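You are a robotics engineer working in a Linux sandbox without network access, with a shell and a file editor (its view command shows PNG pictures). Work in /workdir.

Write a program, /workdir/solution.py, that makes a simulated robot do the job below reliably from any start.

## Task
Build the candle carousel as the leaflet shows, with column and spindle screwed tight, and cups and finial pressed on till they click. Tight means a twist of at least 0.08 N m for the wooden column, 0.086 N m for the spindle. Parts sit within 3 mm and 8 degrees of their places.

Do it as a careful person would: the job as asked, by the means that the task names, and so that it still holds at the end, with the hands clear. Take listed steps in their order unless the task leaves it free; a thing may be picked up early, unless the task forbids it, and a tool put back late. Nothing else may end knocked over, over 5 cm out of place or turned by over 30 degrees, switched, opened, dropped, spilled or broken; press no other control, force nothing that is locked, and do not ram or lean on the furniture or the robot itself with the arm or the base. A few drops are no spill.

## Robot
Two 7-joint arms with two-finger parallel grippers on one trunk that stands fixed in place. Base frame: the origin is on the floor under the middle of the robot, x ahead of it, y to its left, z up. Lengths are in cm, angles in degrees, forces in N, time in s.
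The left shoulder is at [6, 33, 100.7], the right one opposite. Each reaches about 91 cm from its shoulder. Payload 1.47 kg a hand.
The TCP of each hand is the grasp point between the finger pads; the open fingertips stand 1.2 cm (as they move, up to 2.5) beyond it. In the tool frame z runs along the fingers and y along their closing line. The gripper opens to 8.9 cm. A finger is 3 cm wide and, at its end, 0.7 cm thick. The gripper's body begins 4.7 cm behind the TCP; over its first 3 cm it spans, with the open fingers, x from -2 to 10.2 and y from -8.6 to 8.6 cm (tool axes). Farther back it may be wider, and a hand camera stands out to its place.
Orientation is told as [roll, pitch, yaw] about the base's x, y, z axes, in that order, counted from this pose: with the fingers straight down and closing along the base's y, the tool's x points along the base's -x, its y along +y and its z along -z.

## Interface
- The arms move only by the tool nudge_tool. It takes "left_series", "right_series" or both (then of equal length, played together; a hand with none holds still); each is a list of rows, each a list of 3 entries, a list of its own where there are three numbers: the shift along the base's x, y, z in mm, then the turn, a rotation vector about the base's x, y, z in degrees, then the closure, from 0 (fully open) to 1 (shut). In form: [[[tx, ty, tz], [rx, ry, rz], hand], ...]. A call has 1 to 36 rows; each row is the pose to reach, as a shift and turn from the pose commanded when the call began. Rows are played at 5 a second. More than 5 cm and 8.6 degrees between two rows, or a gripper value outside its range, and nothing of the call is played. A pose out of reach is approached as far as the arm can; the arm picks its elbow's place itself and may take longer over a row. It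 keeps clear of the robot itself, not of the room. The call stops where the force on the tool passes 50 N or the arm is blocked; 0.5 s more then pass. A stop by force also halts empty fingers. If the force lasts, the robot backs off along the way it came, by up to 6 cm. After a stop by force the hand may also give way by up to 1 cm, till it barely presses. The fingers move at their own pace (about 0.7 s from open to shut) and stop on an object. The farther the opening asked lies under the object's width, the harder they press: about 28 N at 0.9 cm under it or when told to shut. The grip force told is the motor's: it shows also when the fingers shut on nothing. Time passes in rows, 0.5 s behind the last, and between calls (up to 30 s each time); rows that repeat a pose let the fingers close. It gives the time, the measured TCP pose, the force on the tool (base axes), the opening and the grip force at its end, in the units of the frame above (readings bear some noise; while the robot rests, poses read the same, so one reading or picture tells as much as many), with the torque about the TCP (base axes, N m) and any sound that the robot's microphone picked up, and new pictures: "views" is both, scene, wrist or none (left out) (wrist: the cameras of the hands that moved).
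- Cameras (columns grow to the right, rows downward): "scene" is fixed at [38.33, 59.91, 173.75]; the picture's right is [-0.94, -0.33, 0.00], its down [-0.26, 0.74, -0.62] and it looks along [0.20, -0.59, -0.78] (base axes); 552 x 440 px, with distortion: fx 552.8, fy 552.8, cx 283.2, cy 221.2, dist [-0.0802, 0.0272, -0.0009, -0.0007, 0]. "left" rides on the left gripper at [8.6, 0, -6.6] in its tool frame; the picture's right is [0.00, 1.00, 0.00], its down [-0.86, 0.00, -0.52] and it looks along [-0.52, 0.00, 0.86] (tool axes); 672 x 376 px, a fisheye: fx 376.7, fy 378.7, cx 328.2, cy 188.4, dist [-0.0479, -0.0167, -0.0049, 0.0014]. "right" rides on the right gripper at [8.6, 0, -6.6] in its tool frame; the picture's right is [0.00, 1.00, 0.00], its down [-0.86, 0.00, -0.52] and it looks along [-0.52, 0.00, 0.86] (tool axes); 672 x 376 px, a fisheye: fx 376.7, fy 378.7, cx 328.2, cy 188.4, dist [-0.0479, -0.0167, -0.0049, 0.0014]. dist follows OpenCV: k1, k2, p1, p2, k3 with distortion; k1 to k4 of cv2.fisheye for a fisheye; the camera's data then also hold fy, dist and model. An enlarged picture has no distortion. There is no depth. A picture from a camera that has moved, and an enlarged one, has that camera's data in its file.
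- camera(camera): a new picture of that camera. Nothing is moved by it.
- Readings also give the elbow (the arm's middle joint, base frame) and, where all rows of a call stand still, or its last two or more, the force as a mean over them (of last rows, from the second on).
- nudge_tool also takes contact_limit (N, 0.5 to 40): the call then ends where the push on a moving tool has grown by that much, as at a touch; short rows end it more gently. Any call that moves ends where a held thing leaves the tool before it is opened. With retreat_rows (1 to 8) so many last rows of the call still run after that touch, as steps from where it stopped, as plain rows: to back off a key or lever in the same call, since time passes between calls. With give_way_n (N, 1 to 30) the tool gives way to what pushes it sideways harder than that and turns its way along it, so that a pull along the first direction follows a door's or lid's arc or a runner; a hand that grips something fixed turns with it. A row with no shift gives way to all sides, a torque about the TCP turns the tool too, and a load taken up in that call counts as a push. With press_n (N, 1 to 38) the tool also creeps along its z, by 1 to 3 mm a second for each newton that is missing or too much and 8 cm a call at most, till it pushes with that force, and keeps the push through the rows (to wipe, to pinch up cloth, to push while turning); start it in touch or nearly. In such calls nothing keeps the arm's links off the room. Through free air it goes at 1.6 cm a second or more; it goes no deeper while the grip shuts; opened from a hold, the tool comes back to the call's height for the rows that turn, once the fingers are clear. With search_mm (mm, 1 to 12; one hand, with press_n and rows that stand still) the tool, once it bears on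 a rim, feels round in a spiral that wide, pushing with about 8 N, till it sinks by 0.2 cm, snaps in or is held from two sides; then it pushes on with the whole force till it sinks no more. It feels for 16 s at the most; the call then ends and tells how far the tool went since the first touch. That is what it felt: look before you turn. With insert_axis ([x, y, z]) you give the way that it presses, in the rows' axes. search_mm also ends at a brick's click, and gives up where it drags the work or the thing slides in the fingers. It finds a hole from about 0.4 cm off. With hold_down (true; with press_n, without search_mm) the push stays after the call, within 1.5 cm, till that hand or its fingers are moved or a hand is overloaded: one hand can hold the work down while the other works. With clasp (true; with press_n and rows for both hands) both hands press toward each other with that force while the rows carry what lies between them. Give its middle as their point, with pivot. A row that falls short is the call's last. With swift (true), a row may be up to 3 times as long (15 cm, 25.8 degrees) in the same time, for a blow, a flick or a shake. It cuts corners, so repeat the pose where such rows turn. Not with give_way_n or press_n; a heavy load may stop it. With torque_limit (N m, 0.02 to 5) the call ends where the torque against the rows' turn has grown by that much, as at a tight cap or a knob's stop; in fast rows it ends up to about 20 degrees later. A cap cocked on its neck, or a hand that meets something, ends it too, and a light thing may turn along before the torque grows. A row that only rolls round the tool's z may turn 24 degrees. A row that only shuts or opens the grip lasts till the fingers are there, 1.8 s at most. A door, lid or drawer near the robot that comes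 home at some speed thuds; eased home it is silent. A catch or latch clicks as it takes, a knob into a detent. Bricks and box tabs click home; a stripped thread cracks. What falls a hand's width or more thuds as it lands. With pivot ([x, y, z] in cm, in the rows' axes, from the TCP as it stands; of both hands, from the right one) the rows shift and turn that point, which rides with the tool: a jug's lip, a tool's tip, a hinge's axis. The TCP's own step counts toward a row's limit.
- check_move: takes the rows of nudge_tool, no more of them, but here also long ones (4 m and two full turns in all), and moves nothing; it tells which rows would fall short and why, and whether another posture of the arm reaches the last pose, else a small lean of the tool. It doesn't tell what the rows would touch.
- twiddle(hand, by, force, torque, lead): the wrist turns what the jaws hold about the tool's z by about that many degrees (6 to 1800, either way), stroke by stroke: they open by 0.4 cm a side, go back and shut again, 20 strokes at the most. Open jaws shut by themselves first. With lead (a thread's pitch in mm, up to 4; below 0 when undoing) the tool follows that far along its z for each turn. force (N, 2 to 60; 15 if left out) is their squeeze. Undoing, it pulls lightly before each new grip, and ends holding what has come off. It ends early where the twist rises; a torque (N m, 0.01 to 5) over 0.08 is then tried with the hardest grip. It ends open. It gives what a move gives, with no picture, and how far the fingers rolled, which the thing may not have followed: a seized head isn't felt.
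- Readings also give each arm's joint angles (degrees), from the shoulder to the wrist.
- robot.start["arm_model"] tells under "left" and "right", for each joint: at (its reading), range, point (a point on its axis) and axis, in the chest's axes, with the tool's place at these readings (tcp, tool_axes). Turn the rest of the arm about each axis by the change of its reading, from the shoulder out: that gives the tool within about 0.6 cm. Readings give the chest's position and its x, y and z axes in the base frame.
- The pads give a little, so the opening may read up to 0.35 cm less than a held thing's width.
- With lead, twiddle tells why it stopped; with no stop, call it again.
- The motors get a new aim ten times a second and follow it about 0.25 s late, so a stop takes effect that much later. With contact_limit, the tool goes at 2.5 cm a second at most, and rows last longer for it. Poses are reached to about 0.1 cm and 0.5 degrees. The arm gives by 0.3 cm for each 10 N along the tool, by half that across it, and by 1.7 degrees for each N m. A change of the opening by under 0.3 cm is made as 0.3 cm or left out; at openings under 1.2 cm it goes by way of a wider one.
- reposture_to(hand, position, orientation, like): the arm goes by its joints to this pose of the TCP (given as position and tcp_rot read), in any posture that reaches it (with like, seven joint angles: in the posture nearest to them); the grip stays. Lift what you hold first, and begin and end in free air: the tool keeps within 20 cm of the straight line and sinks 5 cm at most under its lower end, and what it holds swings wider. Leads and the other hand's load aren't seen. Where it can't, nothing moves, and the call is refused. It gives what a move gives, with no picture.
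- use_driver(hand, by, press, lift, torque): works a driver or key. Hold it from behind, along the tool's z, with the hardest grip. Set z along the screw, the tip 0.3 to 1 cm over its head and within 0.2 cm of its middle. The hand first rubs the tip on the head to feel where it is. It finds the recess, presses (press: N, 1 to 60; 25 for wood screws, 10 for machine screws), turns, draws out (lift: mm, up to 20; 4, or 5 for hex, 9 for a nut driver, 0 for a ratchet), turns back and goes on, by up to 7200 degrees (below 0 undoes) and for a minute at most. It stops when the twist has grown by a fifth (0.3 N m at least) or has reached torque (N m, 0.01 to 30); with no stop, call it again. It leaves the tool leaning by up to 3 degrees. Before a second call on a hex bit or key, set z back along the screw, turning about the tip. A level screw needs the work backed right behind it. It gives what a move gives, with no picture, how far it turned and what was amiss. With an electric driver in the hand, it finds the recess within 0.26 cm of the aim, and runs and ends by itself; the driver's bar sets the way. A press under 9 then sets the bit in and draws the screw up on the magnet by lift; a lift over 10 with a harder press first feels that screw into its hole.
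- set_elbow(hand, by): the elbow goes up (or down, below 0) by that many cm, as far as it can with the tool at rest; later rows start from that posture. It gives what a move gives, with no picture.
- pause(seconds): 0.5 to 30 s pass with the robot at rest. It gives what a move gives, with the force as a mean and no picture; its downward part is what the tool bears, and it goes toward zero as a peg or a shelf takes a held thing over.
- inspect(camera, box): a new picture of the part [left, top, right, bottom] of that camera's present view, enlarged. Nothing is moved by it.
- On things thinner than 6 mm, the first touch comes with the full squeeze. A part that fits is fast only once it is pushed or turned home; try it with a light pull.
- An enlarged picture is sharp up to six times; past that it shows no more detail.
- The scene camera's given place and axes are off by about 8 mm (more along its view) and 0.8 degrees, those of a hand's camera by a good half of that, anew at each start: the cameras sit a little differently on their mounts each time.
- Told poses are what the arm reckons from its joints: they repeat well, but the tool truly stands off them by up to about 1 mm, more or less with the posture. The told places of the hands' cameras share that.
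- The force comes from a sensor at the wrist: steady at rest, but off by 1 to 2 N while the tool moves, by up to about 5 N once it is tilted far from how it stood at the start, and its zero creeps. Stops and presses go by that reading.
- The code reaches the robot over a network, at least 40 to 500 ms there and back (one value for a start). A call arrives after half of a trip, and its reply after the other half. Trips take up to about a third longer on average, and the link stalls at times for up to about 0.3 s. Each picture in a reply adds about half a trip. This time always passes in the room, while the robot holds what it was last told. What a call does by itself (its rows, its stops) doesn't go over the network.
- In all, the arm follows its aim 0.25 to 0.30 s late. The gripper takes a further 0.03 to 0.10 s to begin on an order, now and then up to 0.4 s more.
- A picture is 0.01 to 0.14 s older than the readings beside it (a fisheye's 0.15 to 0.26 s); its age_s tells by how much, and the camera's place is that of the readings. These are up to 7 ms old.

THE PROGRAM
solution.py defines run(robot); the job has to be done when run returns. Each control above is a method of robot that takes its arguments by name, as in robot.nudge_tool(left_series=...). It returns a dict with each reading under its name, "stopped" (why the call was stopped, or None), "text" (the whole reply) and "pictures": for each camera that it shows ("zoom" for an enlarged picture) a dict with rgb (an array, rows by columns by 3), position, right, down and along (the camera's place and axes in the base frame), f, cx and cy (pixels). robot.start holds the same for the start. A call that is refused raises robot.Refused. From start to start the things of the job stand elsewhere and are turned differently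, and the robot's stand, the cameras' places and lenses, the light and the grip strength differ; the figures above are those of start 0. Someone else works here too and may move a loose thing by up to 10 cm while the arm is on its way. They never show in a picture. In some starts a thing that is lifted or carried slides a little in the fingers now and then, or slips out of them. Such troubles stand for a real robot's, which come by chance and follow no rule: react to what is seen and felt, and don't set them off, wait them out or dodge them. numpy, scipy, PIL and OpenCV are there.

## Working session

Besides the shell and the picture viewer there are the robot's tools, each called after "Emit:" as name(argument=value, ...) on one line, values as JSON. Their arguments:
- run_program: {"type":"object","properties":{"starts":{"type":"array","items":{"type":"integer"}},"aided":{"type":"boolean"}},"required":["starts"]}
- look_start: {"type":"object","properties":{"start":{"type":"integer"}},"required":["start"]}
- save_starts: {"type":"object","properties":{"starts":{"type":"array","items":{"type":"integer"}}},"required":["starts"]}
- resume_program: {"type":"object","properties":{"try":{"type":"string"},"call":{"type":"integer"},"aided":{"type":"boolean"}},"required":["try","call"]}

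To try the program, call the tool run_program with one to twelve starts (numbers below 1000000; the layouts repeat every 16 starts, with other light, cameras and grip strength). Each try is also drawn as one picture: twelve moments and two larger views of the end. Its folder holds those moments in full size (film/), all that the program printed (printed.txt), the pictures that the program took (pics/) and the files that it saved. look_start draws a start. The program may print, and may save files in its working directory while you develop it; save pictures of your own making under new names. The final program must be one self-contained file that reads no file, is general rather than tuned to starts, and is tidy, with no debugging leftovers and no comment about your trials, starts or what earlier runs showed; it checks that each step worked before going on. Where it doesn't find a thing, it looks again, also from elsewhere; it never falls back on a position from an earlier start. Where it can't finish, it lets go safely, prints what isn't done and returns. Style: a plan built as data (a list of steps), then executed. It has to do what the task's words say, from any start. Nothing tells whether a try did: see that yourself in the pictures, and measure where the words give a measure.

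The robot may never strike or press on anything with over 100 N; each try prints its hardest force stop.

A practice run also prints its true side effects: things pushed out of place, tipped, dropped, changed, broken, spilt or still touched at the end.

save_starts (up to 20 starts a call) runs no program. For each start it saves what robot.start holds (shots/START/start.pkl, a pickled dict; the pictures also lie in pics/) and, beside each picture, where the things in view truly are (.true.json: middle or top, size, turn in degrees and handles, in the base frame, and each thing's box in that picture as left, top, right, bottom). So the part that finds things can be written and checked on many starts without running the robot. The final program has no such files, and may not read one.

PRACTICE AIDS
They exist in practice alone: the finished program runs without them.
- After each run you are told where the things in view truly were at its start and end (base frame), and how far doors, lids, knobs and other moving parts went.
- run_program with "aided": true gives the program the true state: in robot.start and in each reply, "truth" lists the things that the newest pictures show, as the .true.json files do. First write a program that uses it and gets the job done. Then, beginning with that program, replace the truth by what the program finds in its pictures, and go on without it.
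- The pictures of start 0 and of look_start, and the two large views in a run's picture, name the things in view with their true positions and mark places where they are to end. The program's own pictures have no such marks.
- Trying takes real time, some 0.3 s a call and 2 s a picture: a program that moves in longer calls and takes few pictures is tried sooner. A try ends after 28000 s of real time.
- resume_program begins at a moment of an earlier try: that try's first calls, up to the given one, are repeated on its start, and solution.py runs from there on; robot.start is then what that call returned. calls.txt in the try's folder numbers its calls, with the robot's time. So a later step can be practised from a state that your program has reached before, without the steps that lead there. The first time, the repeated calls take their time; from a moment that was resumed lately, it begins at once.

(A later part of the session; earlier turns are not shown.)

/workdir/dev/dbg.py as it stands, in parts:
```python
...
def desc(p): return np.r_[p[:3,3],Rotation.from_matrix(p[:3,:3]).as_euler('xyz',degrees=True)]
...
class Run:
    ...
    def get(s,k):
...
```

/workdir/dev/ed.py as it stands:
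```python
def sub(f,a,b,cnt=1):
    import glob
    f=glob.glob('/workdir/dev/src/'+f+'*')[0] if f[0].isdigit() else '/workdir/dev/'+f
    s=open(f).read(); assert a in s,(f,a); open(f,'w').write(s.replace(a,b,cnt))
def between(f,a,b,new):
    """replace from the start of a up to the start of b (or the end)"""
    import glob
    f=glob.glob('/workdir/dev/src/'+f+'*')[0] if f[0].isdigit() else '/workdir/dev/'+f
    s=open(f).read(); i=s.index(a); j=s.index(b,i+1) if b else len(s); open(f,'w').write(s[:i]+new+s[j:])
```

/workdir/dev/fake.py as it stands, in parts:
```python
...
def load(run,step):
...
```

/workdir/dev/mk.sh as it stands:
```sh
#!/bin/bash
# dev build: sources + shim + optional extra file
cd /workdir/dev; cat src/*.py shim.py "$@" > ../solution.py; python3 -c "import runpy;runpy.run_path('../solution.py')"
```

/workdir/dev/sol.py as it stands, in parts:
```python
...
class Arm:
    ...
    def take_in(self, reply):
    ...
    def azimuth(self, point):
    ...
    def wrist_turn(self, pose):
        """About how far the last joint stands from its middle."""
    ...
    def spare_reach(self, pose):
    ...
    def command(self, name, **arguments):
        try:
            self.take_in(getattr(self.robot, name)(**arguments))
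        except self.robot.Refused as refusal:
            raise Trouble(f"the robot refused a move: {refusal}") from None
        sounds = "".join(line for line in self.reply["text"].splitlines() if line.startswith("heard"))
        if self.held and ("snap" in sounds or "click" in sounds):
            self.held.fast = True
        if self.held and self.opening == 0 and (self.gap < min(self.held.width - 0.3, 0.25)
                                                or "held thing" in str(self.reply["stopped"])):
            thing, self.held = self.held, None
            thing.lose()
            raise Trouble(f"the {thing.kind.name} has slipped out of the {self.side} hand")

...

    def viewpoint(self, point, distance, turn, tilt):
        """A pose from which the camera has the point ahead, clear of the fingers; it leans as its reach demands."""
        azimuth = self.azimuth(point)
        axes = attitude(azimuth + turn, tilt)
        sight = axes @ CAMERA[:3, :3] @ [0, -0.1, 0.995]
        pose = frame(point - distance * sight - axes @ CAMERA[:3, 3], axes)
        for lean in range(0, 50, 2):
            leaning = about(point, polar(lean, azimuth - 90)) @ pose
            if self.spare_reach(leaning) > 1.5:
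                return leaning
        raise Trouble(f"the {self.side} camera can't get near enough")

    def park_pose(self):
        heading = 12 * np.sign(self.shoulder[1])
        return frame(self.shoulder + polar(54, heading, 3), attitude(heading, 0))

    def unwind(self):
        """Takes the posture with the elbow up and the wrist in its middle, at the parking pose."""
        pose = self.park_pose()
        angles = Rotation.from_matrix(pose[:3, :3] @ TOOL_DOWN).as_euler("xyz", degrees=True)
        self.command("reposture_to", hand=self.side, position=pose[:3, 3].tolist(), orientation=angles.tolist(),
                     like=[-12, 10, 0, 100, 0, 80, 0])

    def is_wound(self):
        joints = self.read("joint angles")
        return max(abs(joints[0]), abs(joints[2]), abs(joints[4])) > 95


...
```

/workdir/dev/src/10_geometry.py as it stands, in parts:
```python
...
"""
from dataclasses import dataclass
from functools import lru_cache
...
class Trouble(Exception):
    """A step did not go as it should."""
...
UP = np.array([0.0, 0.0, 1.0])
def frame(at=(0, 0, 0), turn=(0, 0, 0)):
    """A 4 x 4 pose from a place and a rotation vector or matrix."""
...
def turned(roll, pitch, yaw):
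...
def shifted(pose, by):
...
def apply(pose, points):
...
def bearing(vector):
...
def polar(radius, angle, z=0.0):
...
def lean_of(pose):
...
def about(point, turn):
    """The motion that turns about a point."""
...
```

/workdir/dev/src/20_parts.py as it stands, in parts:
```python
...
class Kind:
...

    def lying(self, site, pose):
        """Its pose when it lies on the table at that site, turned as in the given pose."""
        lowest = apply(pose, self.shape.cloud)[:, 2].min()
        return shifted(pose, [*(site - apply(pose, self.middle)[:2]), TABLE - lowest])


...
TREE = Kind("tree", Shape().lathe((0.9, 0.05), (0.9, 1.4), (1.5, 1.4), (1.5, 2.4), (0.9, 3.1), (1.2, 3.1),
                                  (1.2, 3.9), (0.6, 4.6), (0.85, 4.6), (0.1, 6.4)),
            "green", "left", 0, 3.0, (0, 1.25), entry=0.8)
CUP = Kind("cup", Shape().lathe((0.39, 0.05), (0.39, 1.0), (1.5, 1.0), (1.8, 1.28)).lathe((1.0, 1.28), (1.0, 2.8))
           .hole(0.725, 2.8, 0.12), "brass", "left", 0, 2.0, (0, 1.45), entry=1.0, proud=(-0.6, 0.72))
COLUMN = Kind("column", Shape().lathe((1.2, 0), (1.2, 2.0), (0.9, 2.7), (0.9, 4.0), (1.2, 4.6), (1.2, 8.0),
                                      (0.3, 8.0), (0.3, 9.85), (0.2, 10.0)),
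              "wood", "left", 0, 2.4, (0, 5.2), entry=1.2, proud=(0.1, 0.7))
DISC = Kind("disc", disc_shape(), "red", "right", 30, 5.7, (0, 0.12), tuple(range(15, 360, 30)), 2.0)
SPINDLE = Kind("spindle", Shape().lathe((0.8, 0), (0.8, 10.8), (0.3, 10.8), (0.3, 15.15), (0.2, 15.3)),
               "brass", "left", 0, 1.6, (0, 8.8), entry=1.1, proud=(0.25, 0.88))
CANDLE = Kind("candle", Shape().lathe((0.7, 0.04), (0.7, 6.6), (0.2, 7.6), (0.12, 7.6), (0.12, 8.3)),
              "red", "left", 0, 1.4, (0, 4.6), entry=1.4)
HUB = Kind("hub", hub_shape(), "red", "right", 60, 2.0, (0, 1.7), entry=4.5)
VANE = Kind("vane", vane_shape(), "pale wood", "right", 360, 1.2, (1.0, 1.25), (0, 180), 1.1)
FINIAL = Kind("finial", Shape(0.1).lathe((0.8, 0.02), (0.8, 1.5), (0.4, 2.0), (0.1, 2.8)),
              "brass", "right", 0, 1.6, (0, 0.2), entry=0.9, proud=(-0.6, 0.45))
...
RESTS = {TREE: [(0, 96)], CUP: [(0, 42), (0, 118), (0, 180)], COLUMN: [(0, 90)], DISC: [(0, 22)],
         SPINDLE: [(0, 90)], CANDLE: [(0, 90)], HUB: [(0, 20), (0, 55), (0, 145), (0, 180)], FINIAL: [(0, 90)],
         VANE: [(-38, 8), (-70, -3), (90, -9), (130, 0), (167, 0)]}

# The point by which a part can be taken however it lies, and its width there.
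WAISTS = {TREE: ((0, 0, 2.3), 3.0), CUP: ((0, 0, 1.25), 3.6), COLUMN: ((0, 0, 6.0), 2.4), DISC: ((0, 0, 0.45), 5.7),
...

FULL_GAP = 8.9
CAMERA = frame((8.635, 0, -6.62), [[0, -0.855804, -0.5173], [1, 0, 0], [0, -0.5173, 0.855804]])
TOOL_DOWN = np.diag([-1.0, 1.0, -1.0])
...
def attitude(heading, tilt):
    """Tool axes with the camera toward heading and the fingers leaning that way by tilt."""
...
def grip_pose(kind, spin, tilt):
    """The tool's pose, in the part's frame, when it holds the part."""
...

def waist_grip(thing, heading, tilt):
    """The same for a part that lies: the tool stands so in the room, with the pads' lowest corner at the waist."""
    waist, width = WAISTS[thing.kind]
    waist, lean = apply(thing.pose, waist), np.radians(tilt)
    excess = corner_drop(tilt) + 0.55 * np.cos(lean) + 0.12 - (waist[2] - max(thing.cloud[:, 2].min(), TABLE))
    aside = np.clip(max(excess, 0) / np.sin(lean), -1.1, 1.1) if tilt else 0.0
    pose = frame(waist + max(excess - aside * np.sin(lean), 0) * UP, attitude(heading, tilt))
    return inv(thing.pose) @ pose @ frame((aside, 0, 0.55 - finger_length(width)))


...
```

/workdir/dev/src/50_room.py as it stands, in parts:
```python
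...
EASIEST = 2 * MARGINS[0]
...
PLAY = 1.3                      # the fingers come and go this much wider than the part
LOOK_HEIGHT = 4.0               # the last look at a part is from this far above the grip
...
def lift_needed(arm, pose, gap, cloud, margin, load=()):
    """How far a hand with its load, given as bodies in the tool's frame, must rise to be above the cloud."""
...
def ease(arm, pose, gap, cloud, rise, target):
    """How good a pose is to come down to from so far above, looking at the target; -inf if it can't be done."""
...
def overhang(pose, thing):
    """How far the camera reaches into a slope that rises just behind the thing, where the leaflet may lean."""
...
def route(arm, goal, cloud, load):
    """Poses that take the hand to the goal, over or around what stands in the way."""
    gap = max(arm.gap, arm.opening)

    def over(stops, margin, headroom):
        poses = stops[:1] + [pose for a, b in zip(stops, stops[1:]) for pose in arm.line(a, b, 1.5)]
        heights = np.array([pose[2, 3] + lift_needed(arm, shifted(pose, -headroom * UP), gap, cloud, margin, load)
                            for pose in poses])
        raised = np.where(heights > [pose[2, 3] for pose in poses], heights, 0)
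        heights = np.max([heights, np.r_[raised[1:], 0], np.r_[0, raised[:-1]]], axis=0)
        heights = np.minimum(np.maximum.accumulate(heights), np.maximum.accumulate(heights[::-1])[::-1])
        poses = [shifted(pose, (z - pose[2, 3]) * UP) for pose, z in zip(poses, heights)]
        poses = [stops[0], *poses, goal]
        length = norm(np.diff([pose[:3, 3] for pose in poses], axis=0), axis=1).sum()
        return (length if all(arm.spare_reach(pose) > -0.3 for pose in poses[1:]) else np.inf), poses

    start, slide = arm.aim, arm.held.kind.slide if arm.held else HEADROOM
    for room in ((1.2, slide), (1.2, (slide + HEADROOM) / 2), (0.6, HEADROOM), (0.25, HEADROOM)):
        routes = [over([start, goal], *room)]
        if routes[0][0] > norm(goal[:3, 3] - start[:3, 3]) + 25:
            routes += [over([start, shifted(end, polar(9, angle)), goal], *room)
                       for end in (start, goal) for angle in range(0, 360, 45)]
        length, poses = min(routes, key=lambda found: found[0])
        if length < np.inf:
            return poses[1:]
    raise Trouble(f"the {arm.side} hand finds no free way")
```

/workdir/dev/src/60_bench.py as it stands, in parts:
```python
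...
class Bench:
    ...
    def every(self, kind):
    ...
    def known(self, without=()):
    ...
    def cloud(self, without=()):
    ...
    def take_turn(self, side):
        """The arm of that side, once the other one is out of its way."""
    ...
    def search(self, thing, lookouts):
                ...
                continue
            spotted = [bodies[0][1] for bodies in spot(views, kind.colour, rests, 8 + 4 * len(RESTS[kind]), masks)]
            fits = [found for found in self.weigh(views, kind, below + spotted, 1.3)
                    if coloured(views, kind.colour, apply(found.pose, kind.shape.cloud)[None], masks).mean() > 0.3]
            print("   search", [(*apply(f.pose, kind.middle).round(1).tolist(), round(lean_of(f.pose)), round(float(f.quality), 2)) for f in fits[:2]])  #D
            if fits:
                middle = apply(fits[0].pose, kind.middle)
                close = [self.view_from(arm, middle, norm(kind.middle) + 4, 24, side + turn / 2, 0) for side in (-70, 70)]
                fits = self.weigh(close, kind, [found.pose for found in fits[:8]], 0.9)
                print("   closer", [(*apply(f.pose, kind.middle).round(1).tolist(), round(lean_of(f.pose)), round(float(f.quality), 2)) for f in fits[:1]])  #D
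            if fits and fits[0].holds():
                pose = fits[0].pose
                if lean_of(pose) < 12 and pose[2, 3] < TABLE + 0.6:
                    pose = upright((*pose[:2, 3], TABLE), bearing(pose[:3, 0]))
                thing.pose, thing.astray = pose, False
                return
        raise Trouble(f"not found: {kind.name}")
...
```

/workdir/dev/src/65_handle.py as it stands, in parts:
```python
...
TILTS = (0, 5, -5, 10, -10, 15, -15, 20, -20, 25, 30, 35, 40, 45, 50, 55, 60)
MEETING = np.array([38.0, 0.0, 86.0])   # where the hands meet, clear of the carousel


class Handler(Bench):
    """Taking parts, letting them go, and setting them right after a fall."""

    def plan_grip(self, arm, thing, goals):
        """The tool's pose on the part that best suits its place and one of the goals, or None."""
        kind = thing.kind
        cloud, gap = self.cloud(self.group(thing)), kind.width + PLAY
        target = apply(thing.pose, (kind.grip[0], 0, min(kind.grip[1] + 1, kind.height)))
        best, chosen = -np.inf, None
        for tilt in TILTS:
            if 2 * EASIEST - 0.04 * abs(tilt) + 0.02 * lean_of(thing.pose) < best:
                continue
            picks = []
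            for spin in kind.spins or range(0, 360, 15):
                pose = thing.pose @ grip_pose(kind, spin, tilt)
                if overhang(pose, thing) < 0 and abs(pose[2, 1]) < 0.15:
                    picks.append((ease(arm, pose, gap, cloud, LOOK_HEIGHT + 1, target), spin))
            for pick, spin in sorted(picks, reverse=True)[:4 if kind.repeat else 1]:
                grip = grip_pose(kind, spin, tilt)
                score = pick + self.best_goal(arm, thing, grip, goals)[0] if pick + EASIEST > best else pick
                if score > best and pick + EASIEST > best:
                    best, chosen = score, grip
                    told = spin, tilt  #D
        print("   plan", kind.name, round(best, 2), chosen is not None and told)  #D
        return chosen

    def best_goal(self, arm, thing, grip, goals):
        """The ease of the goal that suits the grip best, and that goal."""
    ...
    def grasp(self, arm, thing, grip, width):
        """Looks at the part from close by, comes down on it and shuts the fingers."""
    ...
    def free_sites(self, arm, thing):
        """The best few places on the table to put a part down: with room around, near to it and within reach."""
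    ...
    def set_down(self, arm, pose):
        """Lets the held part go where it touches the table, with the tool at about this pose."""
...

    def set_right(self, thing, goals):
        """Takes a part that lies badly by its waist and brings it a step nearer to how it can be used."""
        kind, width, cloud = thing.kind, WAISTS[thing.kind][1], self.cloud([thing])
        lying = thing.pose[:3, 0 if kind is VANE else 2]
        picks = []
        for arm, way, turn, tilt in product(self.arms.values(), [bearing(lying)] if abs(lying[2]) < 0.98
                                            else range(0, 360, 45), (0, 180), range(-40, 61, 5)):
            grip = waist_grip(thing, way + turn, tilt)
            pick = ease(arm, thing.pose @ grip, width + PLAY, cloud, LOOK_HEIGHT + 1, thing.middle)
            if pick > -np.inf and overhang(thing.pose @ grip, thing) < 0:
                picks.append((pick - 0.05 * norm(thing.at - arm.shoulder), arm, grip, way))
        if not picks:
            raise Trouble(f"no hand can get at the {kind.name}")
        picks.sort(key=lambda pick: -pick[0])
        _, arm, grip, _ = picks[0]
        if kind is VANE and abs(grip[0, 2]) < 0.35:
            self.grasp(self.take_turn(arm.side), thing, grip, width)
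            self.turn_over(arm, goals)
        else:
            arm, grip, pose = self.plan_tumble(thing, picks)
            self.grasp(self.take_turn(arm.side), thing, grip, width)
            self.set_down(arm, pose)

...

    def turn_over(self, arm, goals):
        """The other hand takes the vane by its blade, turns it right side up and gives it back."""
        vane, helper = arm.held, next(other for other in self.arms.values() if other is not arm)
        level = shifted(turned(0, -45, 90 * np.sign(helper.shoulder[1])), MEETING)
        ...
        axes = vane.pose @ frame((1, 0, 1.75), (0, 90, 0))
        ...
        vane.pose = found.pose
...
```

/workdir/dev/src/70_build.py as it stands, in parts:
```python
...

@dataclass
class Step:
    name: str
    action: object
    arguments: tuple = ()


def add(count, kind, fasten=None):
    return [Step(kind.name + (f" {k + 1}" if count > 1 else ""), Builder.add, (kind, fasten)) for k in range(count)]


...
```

```bash
cd /workdir; ./lg 027_start37 "#168 " 170 | sed 's/ T \[[^]]*\]//' | head -14; echo; ./lg 027_start33 "pressed 25" 170 | sed 's/ T \[[^]]*\]//' | grep -A12 "pressed 25" | tail -13; echo; grep -B3 -m1 "passed its limit" runs/027_start38/printed.txt | sed 's/, /,/g; s/ T \[[^]]*\]//' | cut -c1-200; echo; grep -B3 -m1 "refused" runs/027_start33/printed.txt | sed 's/, /,/g; s/ T \[[^]]*\]//' | cut -c1-260; cat dev/fake.py
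```

```text
 #168 nudge left_se=3 t 401.6 [66.81,-0.99,79.38] [0.2,-4.1,149.6] F [3.0,0.0,15.3] g 1.96 q [25,66,12,42,-11,76,2]
 #169 nudge left_se=3 t 402.9 [66.78,-0.98,79.36] [0.1,-3.7,149.7] F [2.5,-0.6,20.2] g 1.96 q [24,65,12,44,-11,75,3]
 #170 nudge left_se=3 t 404.2 [66.71,-0.97,78.89] [0.0,-4.2,149.8] F [0.5,0.4,20.4] g 1.96 heard: snap q [25,67,11,42,-11,76,3]
 #171 nudge left_se=3 t 405.5 [66.72,-0.97,78.89] [0.0,-4.4,149.8] F [2.1,0.3,15.5] g 1.96 q [25,67,11,42,-11,76,3]
 #172 nudge left_se=3 t 406.8 [66.76,-0.99,78.91] [-0.1,-5.6,149.8] F [-1.2,2.7,4.1] g 1.96 q [26,71,11,33,-11,82,2]
 #173 nudge left_se=3 t 408.2 [66.78,-1.07,78.92] [-0.1,-4.5,149.7] F [-0.9,1.8,-0.7] g 1.96 q [25,68,11,40,-11,77,2]
 pressed 25
 #174 nudge left_se=2 t 409.5 [66.8,-1.07,79.02] [-0.1,-4.5,149.7] F [-0.3,0.6,0.7] g 3.31 q [25,68,11,40,-11,77,2]
 #175 nudge left_se=8 t 411.8 [66.77,-1.04,83.01] [-0.1,-4.5,149.7] F [-0.4,0.6,0.4] g 3.31 q [26,67,11,36,-10,83,2]
 fit144 v[49] cup [66.6 -0.99 75.23] d [-0.25 0.15 0.03] [1.8 3. 0.] q 0.93 seen 1.00 TRUE dxy [-0.02 -0.04] z [75.0,78.1] yaw 179.0 tilt 4
 fit145 v[49] base [59.88 -2.88 74.07] d [-0.37 0.29 -0.01] [-0. -0. -0.8] q 0.71 seen 0.21 TRUE dxy [-0.02 -0.08] z [74.0,77.2] yaw -74.0 tilt 0
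 ck [-0.02 0. 0.15] 3.8 0.93
== step 12 cup 2 call 176 real 319 cpu 27
 plan cup 3.8 (75,0)

 pressed 25
 #647 nudge right_s=2 t 1746.2 [59.62,-2.61,102.05] [-0.4,19.8,-150.3] F [0.3,-0.5,-0.5] g 2.92 q [18,13,13,99,-3,48,2]
 #648 nudge right_s=9 t 1748.6 [59.61,-2.51,104.51] [0.1,0.0,-150.1] F [0.6,-0.7,0.1] g 2.92 q [22,31,12,62,-6,87,3]
 #649 nudge right_s=1 t 1749.5 [59.61,-2.52,104.51] [0.1,0.0,-150.1] F [0.7,-0.7,0.0] g 2.92 q [22,31,12,62,-6,87,3]
 #650 nudge right_s=2 t 1750.9 [59.67,-2.48,104.78] [0.1,0.2,-150.1] F [0.1,-0.7,2.7] g 0.0 q [22,31,12,62,-6,88,3]
 #651 nudge right_s=3 t 1752.2 [59.68,-2.53,104.76] [0.5,0.3,-150.1] F [0.4,-0.1,5.9] g 0.0 q [22,31,12,62,-7,87,3]
 #652 nudge right_s=3 t 1753.4 [59.7,-2.49,104.73] [0.5,0.7,-150.1] F [0.3,-0.4,11.3] g 0.0 q [22,31,12,63,-7,86,3]
 #653 nudge right_s=3 t 1754.7 [59.68,-2.46,104.63] [0.8,0.4,-150.1] F [-0.5,-0.7,16.8] g 0.0 heard: snap q [22,31,12,62,-7,87,3]
 #654 nudge right_s=3 t 1755.9 [59.7,-2.47,104.63] [0.4,-0.1,-150.1] F [-0.1,-0.3,14.1] g 0.0 q [22,32,12,61,-7,88,3]
 #655 nudge right_s=3 t 1757.0 [59.71,-2.54,104.65] [0.6,-0.7,-150.1] F [0.0,0.3,2.7] g 0.0 stopped in row 3 (right hand): the held thing left the too
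finial: the finial has slipped out of the right hand
 #656 nudge right_s=15 t 1761.3 [56.56,-4.33,115.36] [-0.2,19.7,-150.8] F [0.1,-0.2,-0.1] g 8.88 q [18,6,13,86,-2,69,1]
 #658 nudge right_s=16 t 1765.3 [59.15,-10.61,104.69] [0.3,20.1,-105.2] F [0.5,-0.5,0.0] g 8.88 q [7,10,11,96,16,64,-63]

  #186 nudge left_se=3 t 430.5 [59.37,-9.64,79.45] [0.0,-0.8,142.9] F [0.4,-1.3,11.2] g 1.96 q [28,57,20,62,-18,65,10]
  #187 nudge left_se=3 t 431.8 [59.37,-9.64,79.42] [0.0,-0.9,143.0] F [1.6,-1.4,16.0] g 1.96 q [28,57,20,61,-18,65,10]
  #188 nudge left_se=3 t 433.0 [59.33,-9.62,79.35] [0.0,-0.6,143.0] F [2.1,-1.3,18.8] g 1.96 q [28,57,20,62,-18,64,10]
  #189 nudge left_se=3 t 434.3 [59.23,-9.53,78.79] [0.1,-0.9,143.1] F [0.6,-0.6,0.0] g 1.96 heard: snap stops so far: 1,the hardest at 50 N stopped in row 3 (left hand): the force on the tool passed i

  #562 nudge left_se=29 t 1559.2 [58.85,44.29,103.62] [0.1,-0.3,-167.7] F [-0.4,0.9,0.0] g 1.48 q [-24,13,14,90,-3,78,2]
  #563 nudge right_s=34 t 1566.7 [58.78,-44.17,103.69] [0.0,0.1,168.0] F [0.8,-0.1,-0.2] g 1.2 q [-135,-29,106,89,28,83,-19]
  #564 nudge right_s=1 t 1567.6 [58.71,-44.21,103.69] [0.0,0.1,167.9] F [1.1,-0.1,-0.3] g 1.2 q [-135,-29,106,90,28,83,-18]
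vane 3: the robot refused a move: it found no way there; nothing moved
# dry run of the planning with a perfect robot and no vision
from dbg import *
import sol
class Fake:
    class Refused(Exception): pass
    def __init__(s):
        s.start=pickle.load(open('/workdir/shots/0/start.pkl','rb'))
def load(run,step):
    st=Run(run).d['states'][step]; b=Builder(Fake()); b.things=[]
    for n,c,v in st['things']:
        t=Thing(KINDS[n],None); t.astray=False; vars(t).update(v); b.things.append(t)
    for t,(n,c,v) in zip(b.things,st['things']): t.carrier=None if c is None else b.arms[c] if isinstance(c,str) else b.things[c]
    b.base=b.things[0]
    for t,(n,c,v) in zip(b.things,st['things']):
        if 'fitted' not in v: t.fitted=t.rides_on(b.base)
    for k,a in b.arms.items(): a.mount=st['arms'][k][0]; a.pose=a.aim=a.park_pose()
    return b
```

```bash
cd /workdir/dev; cat > t.py <<'E'
from ed import *
between('40','        if self.held and self.opening == 0 and (','            thing, self.held = self.held, None','''        gripping = self.held and self.held.width > 0 and self.opening == 0
        if gripping and (self.gap < min(self.held.width - 0.3, 0.25) or "held thing" in str(self.reply["stopped"])):
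''')
between('40','    def viewpoint(','    def park_pose','''    def lean_out(self, pose, point, spare):
        """The pose, leaning about the point as far as the arm's reach demands."""
        for lean in range(0, 50, 2):
            leaning = about(point, polar(lean, self.azimuth(point) - 90)) @ pose
            if self.spare_reach(leaning) > spare:
                return leaning
        raise Trouble(f"the {self.side} hand can't reach that far")

    def viewpoint(self, point, distance, turn, tilt):
        """A pose from which the camera has the point ahead, clear of the fingers."""
        axes = attitude(self.azimuth(point) + turn, tilt)
        sight = axes @ CAMERA[:3, :3] @ [0, -0.1, 0.995]
        return self.lean_out(frame(point - distance * sight - axes @ CAMERA[:3, 3], axes), point, 1.5)

''')
between('40','    def unwind(','    def is_wound','''    def unwind(self):
        """Takes the posture with the elbow up and the wrist in its middle, near the parking pose, if there is a way."""
        for by in ((0, 0, 0), (-10, 0, 8), (0, self.shoulder[1] / 3, 4)):
            pose = shifted(self.park_pose(), by)
            angles = Rotation.from_matrix(pose[:3, :3] @ TOOL_DOWN).as_euler("xyz", degrees=True)
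            with suppress(self.robot.Refused):
                self.take_in(self.robot.reposture_to(hand=self.side, position=pose[:3, 3].tolist(),
                                                     orientation=angles.tolist(), like=[-12, 10, 0, 100, 0, 80, 0]))
                return

''')
sub('10','from dataclasses','from contextlib import suppress\nfrom dataclasses')
sub('50','''    raise Trouble(f"the {arm.side} hand finds no free way")''','''    return [arm.lean_out(pose, pose[:3, 3], 0.5) for pose in over([start, goal], 1.2, slide)[1][1:-1]] + [goal]''')
sub('fake.py','KINDS[n]','KINDS.get(n,VANE)')
E
python3 t.py; cd ..; ./sm '019*' '023*' '027*' | grep -E " cup " | grep -oE "(<snap> )?pressed [0-9]+" | sort | uniq -c; echo retry; ./sm '019*' '023*' '027*' | grep -E " cup " | grep -oE "(fast yet|sit right).*" | grep -oE "(<snap> )?pressed [0-9]+" | sort | uniq -c; ./lg 027_start33 "step 23" 200 | sed '/#564/,$d' | grep -E "^ #" | sed -E 's/ F .* g / g /; s/ t [0-9.]+//; s/nudge //' | tail -24
```

```text
      2 <snap> pressed 12
     33 <snap> pressed 17
     21 <snap> pressed 21
      5 <snap> pressed 25
      4 <snap> pressed 28
      2 <snap> pressed 31
      6 pressed 34
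      5 pressed 7
retry
      2 <snap> pressed 12
      2 <snap> pressed 21
      1 <snap> pressed 25
      1 <snap> pressed 28
      5 pressed 7
 #532 right_s=2 [56.81,-15.74,94.73] [0.3,0.0,-76.4] g 1.8 heard: thud q [5,14,16,104,-4,63,-82]
 #533 right_s=19 [54.6,-19.0,100.68] [-0.1,19.8,-164.1] g 8.88 q [2,-8,14,126,3,42,-2]
 #535 right_s=15 [54.68,-7.41,100.72] [0.1,19.9,-152.2] g 8.88 q [8,0,20,117,0,43,0]
 #537 right_s=18 [56.85,-16.01,98.12] [0.2,0.2,133.7] g 8.88 q [7,13,13,99,-3,69,67]
 #539 right_s=26 [52.69,-3.89,105.33] [0.0,0.0,-86.4] g 8.88 q [7,16,30,85,-8,81,-56]
 #541 right_s=28 [51.35,-15.78,81.65] [-0.1,9.9,-116.1] g 5.48 q [-3,14,22,131,4,30,-50]
 #543 right_s=1 [51.44,-15.87,81.63] [-0.1,9.9,-116.1] g 4.28 q [-3,14,22,131,4,30,-50]
 #544 right_s=8 contact=6 [51.4,-15.83,77.61] [-0.1,9.9,-116.1] g 4.28 q [-2,20,20,132,2,23,-48]
 #545 right_s=2 [51.47,-15.84,77.79] [0.0,9.9,-116.1] g 1.2 q [-2,19,20,132,2,24,-48]
 #546 right_s=20 [37.01,-1.88,89.05] [0.3,49.9,-90.0] g 1.2 q [4,-8,26,148,84,44,-127]
 #547 right_s=5 [37.04,-1.89,89.04] [0.2,49.9,-90.0] g 1.2 q [4,-8,26,148,84,44,-127]
 #549 left_se=20 [37.17,8.0,98.73] [33.7,-18.9,-155.0] g 2.68 q [-11,-28,29,144,58,64,18]
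 #551 left_se=12 contact=6 [36.94,4.59,94.8] [32.8,-17.3,-154.9] g 2.68 q [-9,-23,36,146,62,53,18]
 #552 left_se=2 [36.97,4.7,94.81] [32.9,-17.3,-154.8] g 0.2 q [-9,-23,36,146,62,53,18]
 #553 right_s=2 [37.03,-1.87,89.04] [0.3,49.9,-90.0] g 2.48 q [4,-8,27,148,84,44,-127]
 #554 right_s=9 [37.01,-9.5,95.51] [0.3,49.9,-90.0] g 2.48 q [-5,-24,18,152,69,62,-119]
 #555 left_se=1 [37.03,4.68,94.82] [33.0,-16.9,-155.6] g 0.2 q [-9,-23,36,145,62,53,17]
 #556 right_s=34 [36.89,-6.31,91.99] [-1.0,-53.5,90.5] g 3.68 q [-49,-36,63,152,91,81,51]
 #558 right_s=11 contact=6 [37.07,-2.18,89.1] [-1.0,-53.5,90.0] g 3.68 q [-52,-33,75,150,100,74,50]
 #559 right_s=2 [37.06,-2.22,89.05] [-0.7,-53.2,89.7] g 1.2 q [-52,-33,75,150,99,74,50]
 #560 left_se=2 [36.98,4.64,94.83] [33.0,-16.8,-155.6] g 1.48 q [-9,-23,36,145,62,53,17]
 #561 left_se=9 [36.97,10.65,102.87] [33.0,-16.8,-155.7] g 1.48 q [-13,-33,24,141,53,72,20]
 #562 left_se=29 [58.85,44.29,103.62] [0.1,-0.3,-167.7] g 1.48 q [-24,13,14,90,-3,78,2]
 #563 right_s=34 [58.78,-44.17,103.69] [0.0,0.1,168.0] g 1.2 q [-135,-29,106,89,28,83,-19]
```

```bash
cd /workdir; ./lg 027_start38 "closer \[(55.6" 200 | sed '/not in its seat/,$d' | sed -E 's/ F .* g / g /; s/ t [0-9.]+//; s/nudge //; s/ q \[.*//' | grep -E "fit|_s=2 |_se=2 |lo |thud|contact"; cd dev; cat > t.py <<'E'
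from fake import *
b=load('027_start38',22)
for t in b.every(VANE):
    if t.carrier is None:
        print(desc(t.pose)); cloud=b.cloud([t]); way=bearing(t.pose[:3,0])
        for arm in b.arms.values():
          for turn in (0,180):
            out=[]
            for tilt in (-30,-15,0,15,30,45):
                p=t.pose@waist_grip(t,way+turn,tilt)
                hit=[o.kind.name[:4] for o in b.known([t]) if lift_needed(arm,p,4.3,o.cloud,0.3)>0]
                out.append(f"{tilt}:r{arm.spare_reach(shifted(p,5*UP)):.0f} w{arm.wrist_turn(p):.0f} {set(hit) if len(hit)<8 else 'table'}")
            print(arm.side,turn,*out)
E
python3 t.py
```

```text
 fit293 v[113] vane [52.88 -32.21 76.82] d [-0.01 0.04 -0.18] [0.3 0.2 0.] q 0.71 seen 1.00 TRUE dxy [-0.53 0.12] z [73.8,79.1] yaw 73.0 tilt 92
 #441 right_s=8 contact=6 [54.85,-31.75,78.7] [-0.3,0.2,-106.5] g 4.28 stops so far: 1,the hardest at 50 N
 #442 right_s=2 [54.85,-31.75,78.73] [-0.3,0.2,-106.5] g 2.41 stops so far: 1,the hardest at 50 N
 fit294 v[114] vane [37.48 0.06 86.16] d [0.52 0.08 0.25] [-0.2 -1.3 0.8] q 0.90 seen 0.85 TRUE dxy [-0.56 0.05] z [84.6,94.6] yaw 88.0 tilt 90
 fit295 v[115] vane [37.5 -0.04 86.3] d [0.02 -0.09 0.14] [0.2 -0.1 0.1] q 0.62 seen 1.00 TRUE dxy [-0.55 -0.05] z [84.6,94.6] yaw 88.0 tilt 90
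 #448 left_se=12 contact=6 [39.48,6.69,93.3] [-26.5,-37.1,-52.6] g 2.68 stops so far: 1,the hardest at 50 N
 #449 left_se=2 [39.49,6.7,93.3] [-26.3,-37.2,-52.2] g 0.2 stops so far: 1,the hardest at 50 N
 #450 right_s=2 [39.74,-0.91,87.93] [0.1,53.2,-89.7] g 3.68 stops so far: 1,the hardest at 50 N
 fit296 v[116] vane [39.32 1.26 85.04] d [0.08 0.11 -0.05] [0.4 0.2 0.1] q 0.56 seen 1.00 TRUE dxy [0.06 0.39] z [85.1,94.5] yaw 88.0 tilt 134
 #455 right_s=11 contact=6 [39.45,-0.7,88.4] [-1.3,45.7,-91.7] g 3.68 stops so far: 1,the hardest at 50 N
 #456 right_s=2 [39.4,-0.72,88.38] [-1.2,45.7,-91.5] g 1.2 stops so far: 1,the hardest at 50 N
 #457 left_se=2 [39.47,6.73,93.27] [40.1,-21.3,-158.2] g 1.48 stops so far: 1,the hardest at 50 N
 fit297 v[117] vane [61.24 -0.06 98.9] d [0.01 0.02 0.01] [-0. 0. 0.] q 0.87 seen 0.82 TRUE dxy [0.08 -0.07] z [99.5,102.5] yaw 64.0 tilt 180
 fit298 v[118,117] hub [59.98 -2.51 95.77] d [0.02 -0.03 0.02] [-0. 0. 0.2] q 0.87 seen 0.39 TRUE dxy [-0.03 -0.01] z [95.9,99.4] yaw -57.0 tilt 1
 fit299 v[118,117] hub [59.97 -2.52 95.75] d [-0.01 -0.01 -0.02] [0. 0.2 -0.] q 0.94 seen 0.32 TRUE dxy [-0.03 -0.02] z [95.9,99.4] yaw -57.0 tilt 1
 #467 right_s=17 contact=3 [61.62,0.93,99.91] [0.0,0.2,-115.7] g 1.2 stops so far: 1,the hardest at 50 N stopped in row 17 (right touch
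 lo 0.0
 #468 right_s=2 [61.62,0.93,99.91] [0.0,0.2,-115.7] g 2.48 heard: thud stops so far: 1,the hardest at 50 N
 fit300 v[119] vane [61.07 -0.64 97.26] d [-0.16 -0.63 1.2] [2.7 -2.3 3.4] q 0.37 seen 1.00 
[  72.174   -7.086   76.348  166.516    0.911 -120.635]
left 0 -30:r-7 w-80 {'spin', 'vane', 'base', 'hub', 'tree'} -15:r-6 w-84 {'spin', 'vane', 'base', 'hub', 'tree'} 0:r-5 w-89 {'spin', 'vane', 'base', 'hub', 'tree'} 15:r-6 w-93 {'hub', 'spin', 'vane', 'base'} 30:r-6 w-98 {'hub', 'spin', 'vane', 'base'} 45:r-7 w-102 {'vane', 'base'}
left 180 -30:r-6 w82 {'hub', 'spin', 'vane', 'base'} -15:r-6 w87 {'hub', 'spin', 'vane', 'base'} 0:r-5 w91 {'spin', 'vane', 'base', 'hub', 'tree'} 15:r-6 w96 {'spin', 'vane', 'base', 'hub', 'tree'} 30:r-7 w100 {'spin', 'vane', 'base', 'hub', 'tree'} 45:r-8 w104 {'hub', 'base'}
right 0 -30:r10 w-135 {'hub', 'base', 'tree'} -15:r6 w-139 {'hub', 'vane', 'base', 'tree'} 0:r1 w-142 {'spin', 'vane', 'base', 'hub', 'tree'} 15:r-3 w-145 {'hub', 'spin', 'vane', 'base'} 30:r-9 w-147 {'hub', 'spin', 'vane', 'base'} 45:r-15 w-149 {'hub', 'spin', 'vane', 'base'}
right 180 -30:r-9 w33 {'hub', 'spin', 'vane', 'base'} -15:r-3 w35 {'hub', 'spin', 'vane', 'base'} 0:r1 w38 {'spin', 'vane', 'base', 'hub', 'tree'} 15:r6 w41 {'hub', 'vane', 'base', 'tree'} 30:r10 w45 {'hub', 'vane', 'base', 'tree'} 45:r13 w50 {'base'}
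```

```bash
cd /workdir/dev; cat > t.py <<'E'
from ed import *
sub('70','most=34','most=31')
sub('65','MEETING = np.array([38.0, 0.0, 86.0])   #','MEETING = np.array([42.0, 0.0, 106.0])  #')
between('20','# The point by which','FULL_GAP =','''# The points by which a part can be taken however it lies, and its width there; the best comes first.
WAISTS = {
    TREE: [((0, 0, 2.3), 3.0), ((0, 0, 4.9), 2.4)],
    CUP: [((0, 0, 1.25), 3.6)],
    COLUMN: [((0, 0, 6.0), 2.4), ((0, 0, 1.0), 2.4)],
    DISC: [((0, 0, 0.45), 5.7)],
    SPINDLE: [((0, 0, 7.0), 1.6), ((0, 0, 10.0), 1.6), ((0, 0, 2.0), 1.6)],
    CANDLE: [((0, 0, 4.8), 1.4), ((0, 0, 1.0), 1.4)],
    HUB: [((0, 0, 0.7), 7.8)],
    VANE: [((1.0, 0, 1.75), 3.0), ((8.0, 0, 1.75), 4.4)],
    FINIAL: [((0, 0, 1.2), 1.6)],
}

''')
between('20','def waist_grip','    excess = corner_drop','''def waist_grip(thing, waist, width, heading, tilt):
    """The same for a part that lies: the tool stands so in the room, with the pads' lowest corner at the waist."""
    waist, lean = apply(thing.pose, waist), np.radians(tilt)
''')
sub('20','''    def lying(self''','''    def lookalikes(self, pose):
        """The poses that are easily taken for this one: but for its peg, a vane is the same upside down."""
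        return [pose, pose @ about((0, 0, 1.75), (180, 0, 0))] if self is VANE else [pose]

    def lying(self''')
sub('60','[found.pose for found in fits[:8]], 0.9)','[pose for found in fits[:8] for pose in kind.lookalikes(found.pose)], 0.9)')
between('65','    def set_right(','    def turn_over','''    def waist_picks(self, thing):
        """The ways to take a part that lies badly, the best first."""
        cloud, picks = self.cloud([thing]), []
        lying = thing.pose[:3, 0 if thing.kind is VANE else 2]
        ways = [bearing(lying)] if abs(lying[2]) < 0.98 else range(0, 180, 45)
        for rank, (waist, width) in enumerate(WAISTS[thing.kind]):
            for arm, way, turn, tilt in product(self.arms.values(), ways, (0, 180), range(-40, 61, 5)):
                grip = waist_grip(thing, waist, width, way + turn, tilt)
                merit = ease(arm, thing.pose @ grip, width + PLAY, cloud, LOOK_HEIGHT + 1, thing.middle)
                if merit > -np.inf and overhang(thing.pose @ grip, thing) < 0:
                    picks.append(Pick(merit - 3 * rank - 0.05 * norm(thing.at - arm.shoulder), arm, grip, width, way))
        if not picks:
            raise Trouble(f"no hand can get at the {thing.kind.name}")
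        return sorted(picks, key=lambda pick: -pick.merit)

    def set_right(self, thing, goals):
        """Takes a part that lies badly and brings it a step nearer to how it can be used."""
        picks = self.waist_picks(thing)
        pick = picks[0]
        if thing.kind is VANE and pick.width == WAISTS[VANE][0][1] and abs(pick.grip[0, 2]) < 0.35:
            self.grasp(self.take_turn(pick.arm.side), thing, pick.grip, pick.width)
            self.turn_over(pick.arm, goals)
        else:
            pick, pose = self.plan_tumble(thing, picks)
            self.grasp(self.take_turn(pick.arm.side), thing, pick.grip, pick.width)
            self.set_down(pick.arm, pose)

    def plan_tumble(self, thing, picks):
        """The pick and the tool's last pose that put the part down in the open, as upright as may be."""
        kind, cloud, lean = thing.kind, self.cloud([thing]), lean_of(thing.pose)
        pitches = [pitch for _, pitch in [(0, 0), *RESTS[kind]] if pitch < lean - 20 and kind is not VANE]
        sites = {arm: self.free_sites(arm, thing) for arm in self.arms.values()}
        best, chosen = -np.inf, None
        for pitch, pick in product([*pitches, lean], picks):
            arm, tipped = pick.arm, frame(turn=polar(pitch - lean, pick.way + 90)) @ thing.pose
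            gain, tilt = pick.merit - 0.1 * max(pitch, 45), lean_of(-tipped @ pick.grip)
            if gain + EASIEST - 0.02 * tilt < best or tilt > 62:
                continue
            for site, yaw in product(sites[arm], range(-180, 180, 30)):
                pose = kind.lying(site, turned(0, 0, arm.azimuth(site) + 180 + yaw - pick.way) @ tipped) @ pick.grip
                merit = gain - 0.01 * abs(yaw) * (pitch > 0)
                merit += ease(arm, shifted(pose, 0.8 * UP), pick.width + PLAY, cloud, LOOK_HEIGHT, pose[:3, 3])
                if merit > best:
                    best, chosen = merit, (pick, pose)
                    told = arm.side, round(lean), round(pitch), round(lean_of(-thing.pose @ pick.grip)), round(lean_of(-pose)), site.tolist(), yaw  #D
        if chosen is None:
            raise Trouble(f"there is no room to put the {kind.name} down")
        print("   tumble", told)  #D
        return chosen

''')
sub('65','''class Handler(Bench):''','''@dataclass
class Pick:
    merit: float
    arm: Arm
    grip: np.ndarray            # the tool's pose in the part's frame
    width: float
    way: float                  # the bearing along which the part lies


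class Handler(Bench):''')
between('65','            for pick, spin in sorted(picks','        print("   plan"','''            for pick, spin in sorted(picks, reverse=True)[:4 if kind.repeat else 1]:
                if pick + EASIEST > best:
                    grip = grip_pose(kind, spin, tilt)
                    merit = pick + self.best_goal(arm, thing, grip, goals)[0]
                    if merit > best:
                        best, chosen = merit, grip
                        told = spin, tilt  #D
''')
E
python3 t.py; cat > rs2.sh <<'E'
#!/bin/bash
# rs2.sh RUN STEP P SEED : resume a stress run
cd /workdir/dev
(echo "_P=${3:-0.22}; _SEED=${4:-1}; _H=40; _FROM=$2"; cat drop.py stress.py) > _drop.py; python3 rs.py $1 $2 _drop.py
E
chmod +x rs2.sh; ./rs2.sh 027_start38 22 0.7 1
```

```text
try 027_start38 call 421
```

Emit:
resume_program(try="027_start38", call=421, aided=true)

```text
start 38: the program ran to its end; ended at 3251 s after 468 calls; force stops 1, the hardest at 50 N; side effects: carousel vane2 on the floor; picture: runs/028_start38/film.png
truly, at the start (base frame, cm): carousel base middle [73.6, -8.4, 75.6], turned -89.0 degrees; slim candle middle [75.8, 13.8, 78.4], turned -77.0 degrees; wooden tree middle [54.9, 2.7, 77.2], turned -71.0 degrees; slim candle middle [74.7, 18.7, 78.4], turned -77.0 degrees; wooden tree middle [61.5, 7.7, 77.2], turned -91.0 degrees; slim candle middle [73.6, 23.6, 78.4], turned -77.0 degrees; wooden tree middle [59.7, 17.7, 77.2], turned -93.0 degrees; scalloped disc middle [77.9, -37.6, 74.4], turned -79.0 degrees; vane hub middle [78.2, -25.5, 75.7], turned -78.0 degrees; vane middle [55.5, -41.8, 76.6], turned -91.0 degrees; vane middle [61.0, -41.9, 76.6], turned -91.0 degrees; vane middle [66.5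, -42.0, 76.6], turned -91.0 degrees; vane middle [55.7, -30.2, 76.6], turned 89.0 degrees; vane middle [61.2, -30.3, 76.6], turned 89.0 degrees; vane middle [66.7, -30.4, 76.6], turned 89.0 degrees; candle cup middle [70.5, 12.7, 76.6], turned -77.0 degrees
truly, at the end (base frame, cm): carousel base middle [60.0, -2.4, 75.6], turned -70.0 degrees; slim candle middle [66.5, -0.1, 80.1], turned 148.0 degrees; wooden tree middle [60.9, 3.1, 78.4], turned -66.0 degrees; slim candle middle [54.6, 2.1, 80.2], turned -62.0 degrees; wooden tree middle [54.7, -4.4, 78.4], turned -101.0 degrees; slim candle middle [58.8, -9.3, 80.1], turned 111.0 degrees; wooden tree middle [64.2, -6.1, 78.4], turned -118.0 degrees; scalloped disc middle [60.0, -2.4, 84.5], turned 36.0 degrees; vane hub middle [59.9, -2.4, 97.6], turned -55.0 degrees; vane middle [55.7, 3.6, 97.4], turned 125.0 degrees; vane middle [16.8, -38.0, 0.7], turned -138.0 degrees; vane middle [52.6, -3.1, 97.5], turned -175.0 degrees; vane middle [63.1, 4.2, 97.4], turned 65.0 degrees; vane middle [67.3, -1.8, 97.5], turned 5.0 degrees; vane middle [69.6, -10.7, 75.0], turned -124.0 degrees; candle cup middle [66.5, -0.1, 76.4], turned -175.0 degrees
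```

```bash
cd /workdir; W=700 ./sd '028*'
```

```text
##### 028_start38
22 vane 2 #421: g0 <thud> DROP vane [58.8 -14.9 98.9] S(65.9,-14.7,75.7,151,0.94) C(65.9,-14.7,75.7,151,0.89) tumble ('right',151,151,25,25,[58,-22],0) S(57.6,-22.1,74.9,169,0.88) C(57.6,-22.0,74.9,167,0.87) ck
24 vane 4 #505: g0 <thud> DROP vane [57.2 -2.8 98.9] S(66.6,-31.8,76.9,0,0.47) c S(66.6,-31.8,76.9,0,0.47) C(58.4,-31.5,75.9,84,0.33) S(68.0,-35.6,76.4,70,0.54) C(67.4,-36.0,75.7,50,0.39) S(68.0,-35.6,76.4,70,0.54) C(67.4,-36.0,75.7,50,0.41) | not | vane S(58.1,-31.3,75.6,130,0.5) C(57.9,-31.7,75.1,11,0.31) S(76.5,15.8,76.1,167,0.54) C(76.4,16.2,75.4,17,0.45) S(76.5,15.8,76.1,167,0.54) C(76.4,16.0,75.5,15,0.41) S(54.2,-35.1,76.4,163,0.55) C(50.9,-42.4,76.0,103,0.41) | not | vane S(76.3,16.5,76.2,168,0.52) C(76.2,16.6,75.6,18,0.38) S(76.5,16.3,75.9,166,0.52) C(76.3,16.2,75.5,15,0.4) S(67.9,-36.2,76.2,87,0.55) C(67.7,-36.3,75.6,113,0.38) S(67.9,-36.2,76.2,87,0.55) C(68.1,-36.3,75.3,87,0.44) | 
25 vane 5 #634: S(58.2,-31.3,75.7,127,0.51) C(56.6,-31.3,76.0,168,0.31) S(77.6,17.2,76.3,77,0.59) C(76.4,16.2,75.3,10,0.38) S(77.6,17.2,76.3,77,0.59) C(76.4,16.2,75.2,14,0.4) S(54.2,-35.3,76.3,163,0.57) C(50.4,-42.7,76.1,78,0.41) | not | vane S(73.6,11.8,76.1,168,0.54) C(76.3,16.3,75.4,17,0.43) S(76.5,16.3,75.9,166,0.51) C(76.4,16.4,75.4,14,0.42) S(54.2,-35.3,76.2,164,0.55) C(54.3,-36.1,75.5,14,0.39) S(54.2,-35.3,76.2,164,0.55) C(54.3,-35.6,75.5,13,0.39) | not | vane S(67.0,-32.4,76.6,170,0.53) C(64.3,-31.7,76.1,89,0.31) S(67.0,-32.4,76.6,170,0.53) C(58.4,-31.4,76.0,105,0.37) S(67.6,-35.6,75.9,131,0.61) C(67.9,-36.3,75.4,93,0.41) S(67.6,-35.6,75.9,131,0.61) C(67.9,-36.3,75.3,93,0.42) | not |
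26 vane 6 #787: g0 <thud> DROP vane [63.8 -26.5 84.2] S(62.2,-21.8,75.0,169,0.9) C(62.2,-21.8,74.9,168,0.77) ck
27 finial #842: g15 <thud> DROP finial [72.1 -29.5 85.6] s s S(72.6,-30.5,75.1,5,0.78) C(72.7,-30.5,75.3,0,0.77) g0 <snap> pressed 21 ck
```

```bash
cd /workdir; dev/mk.sh
```

```text
(no output)
```

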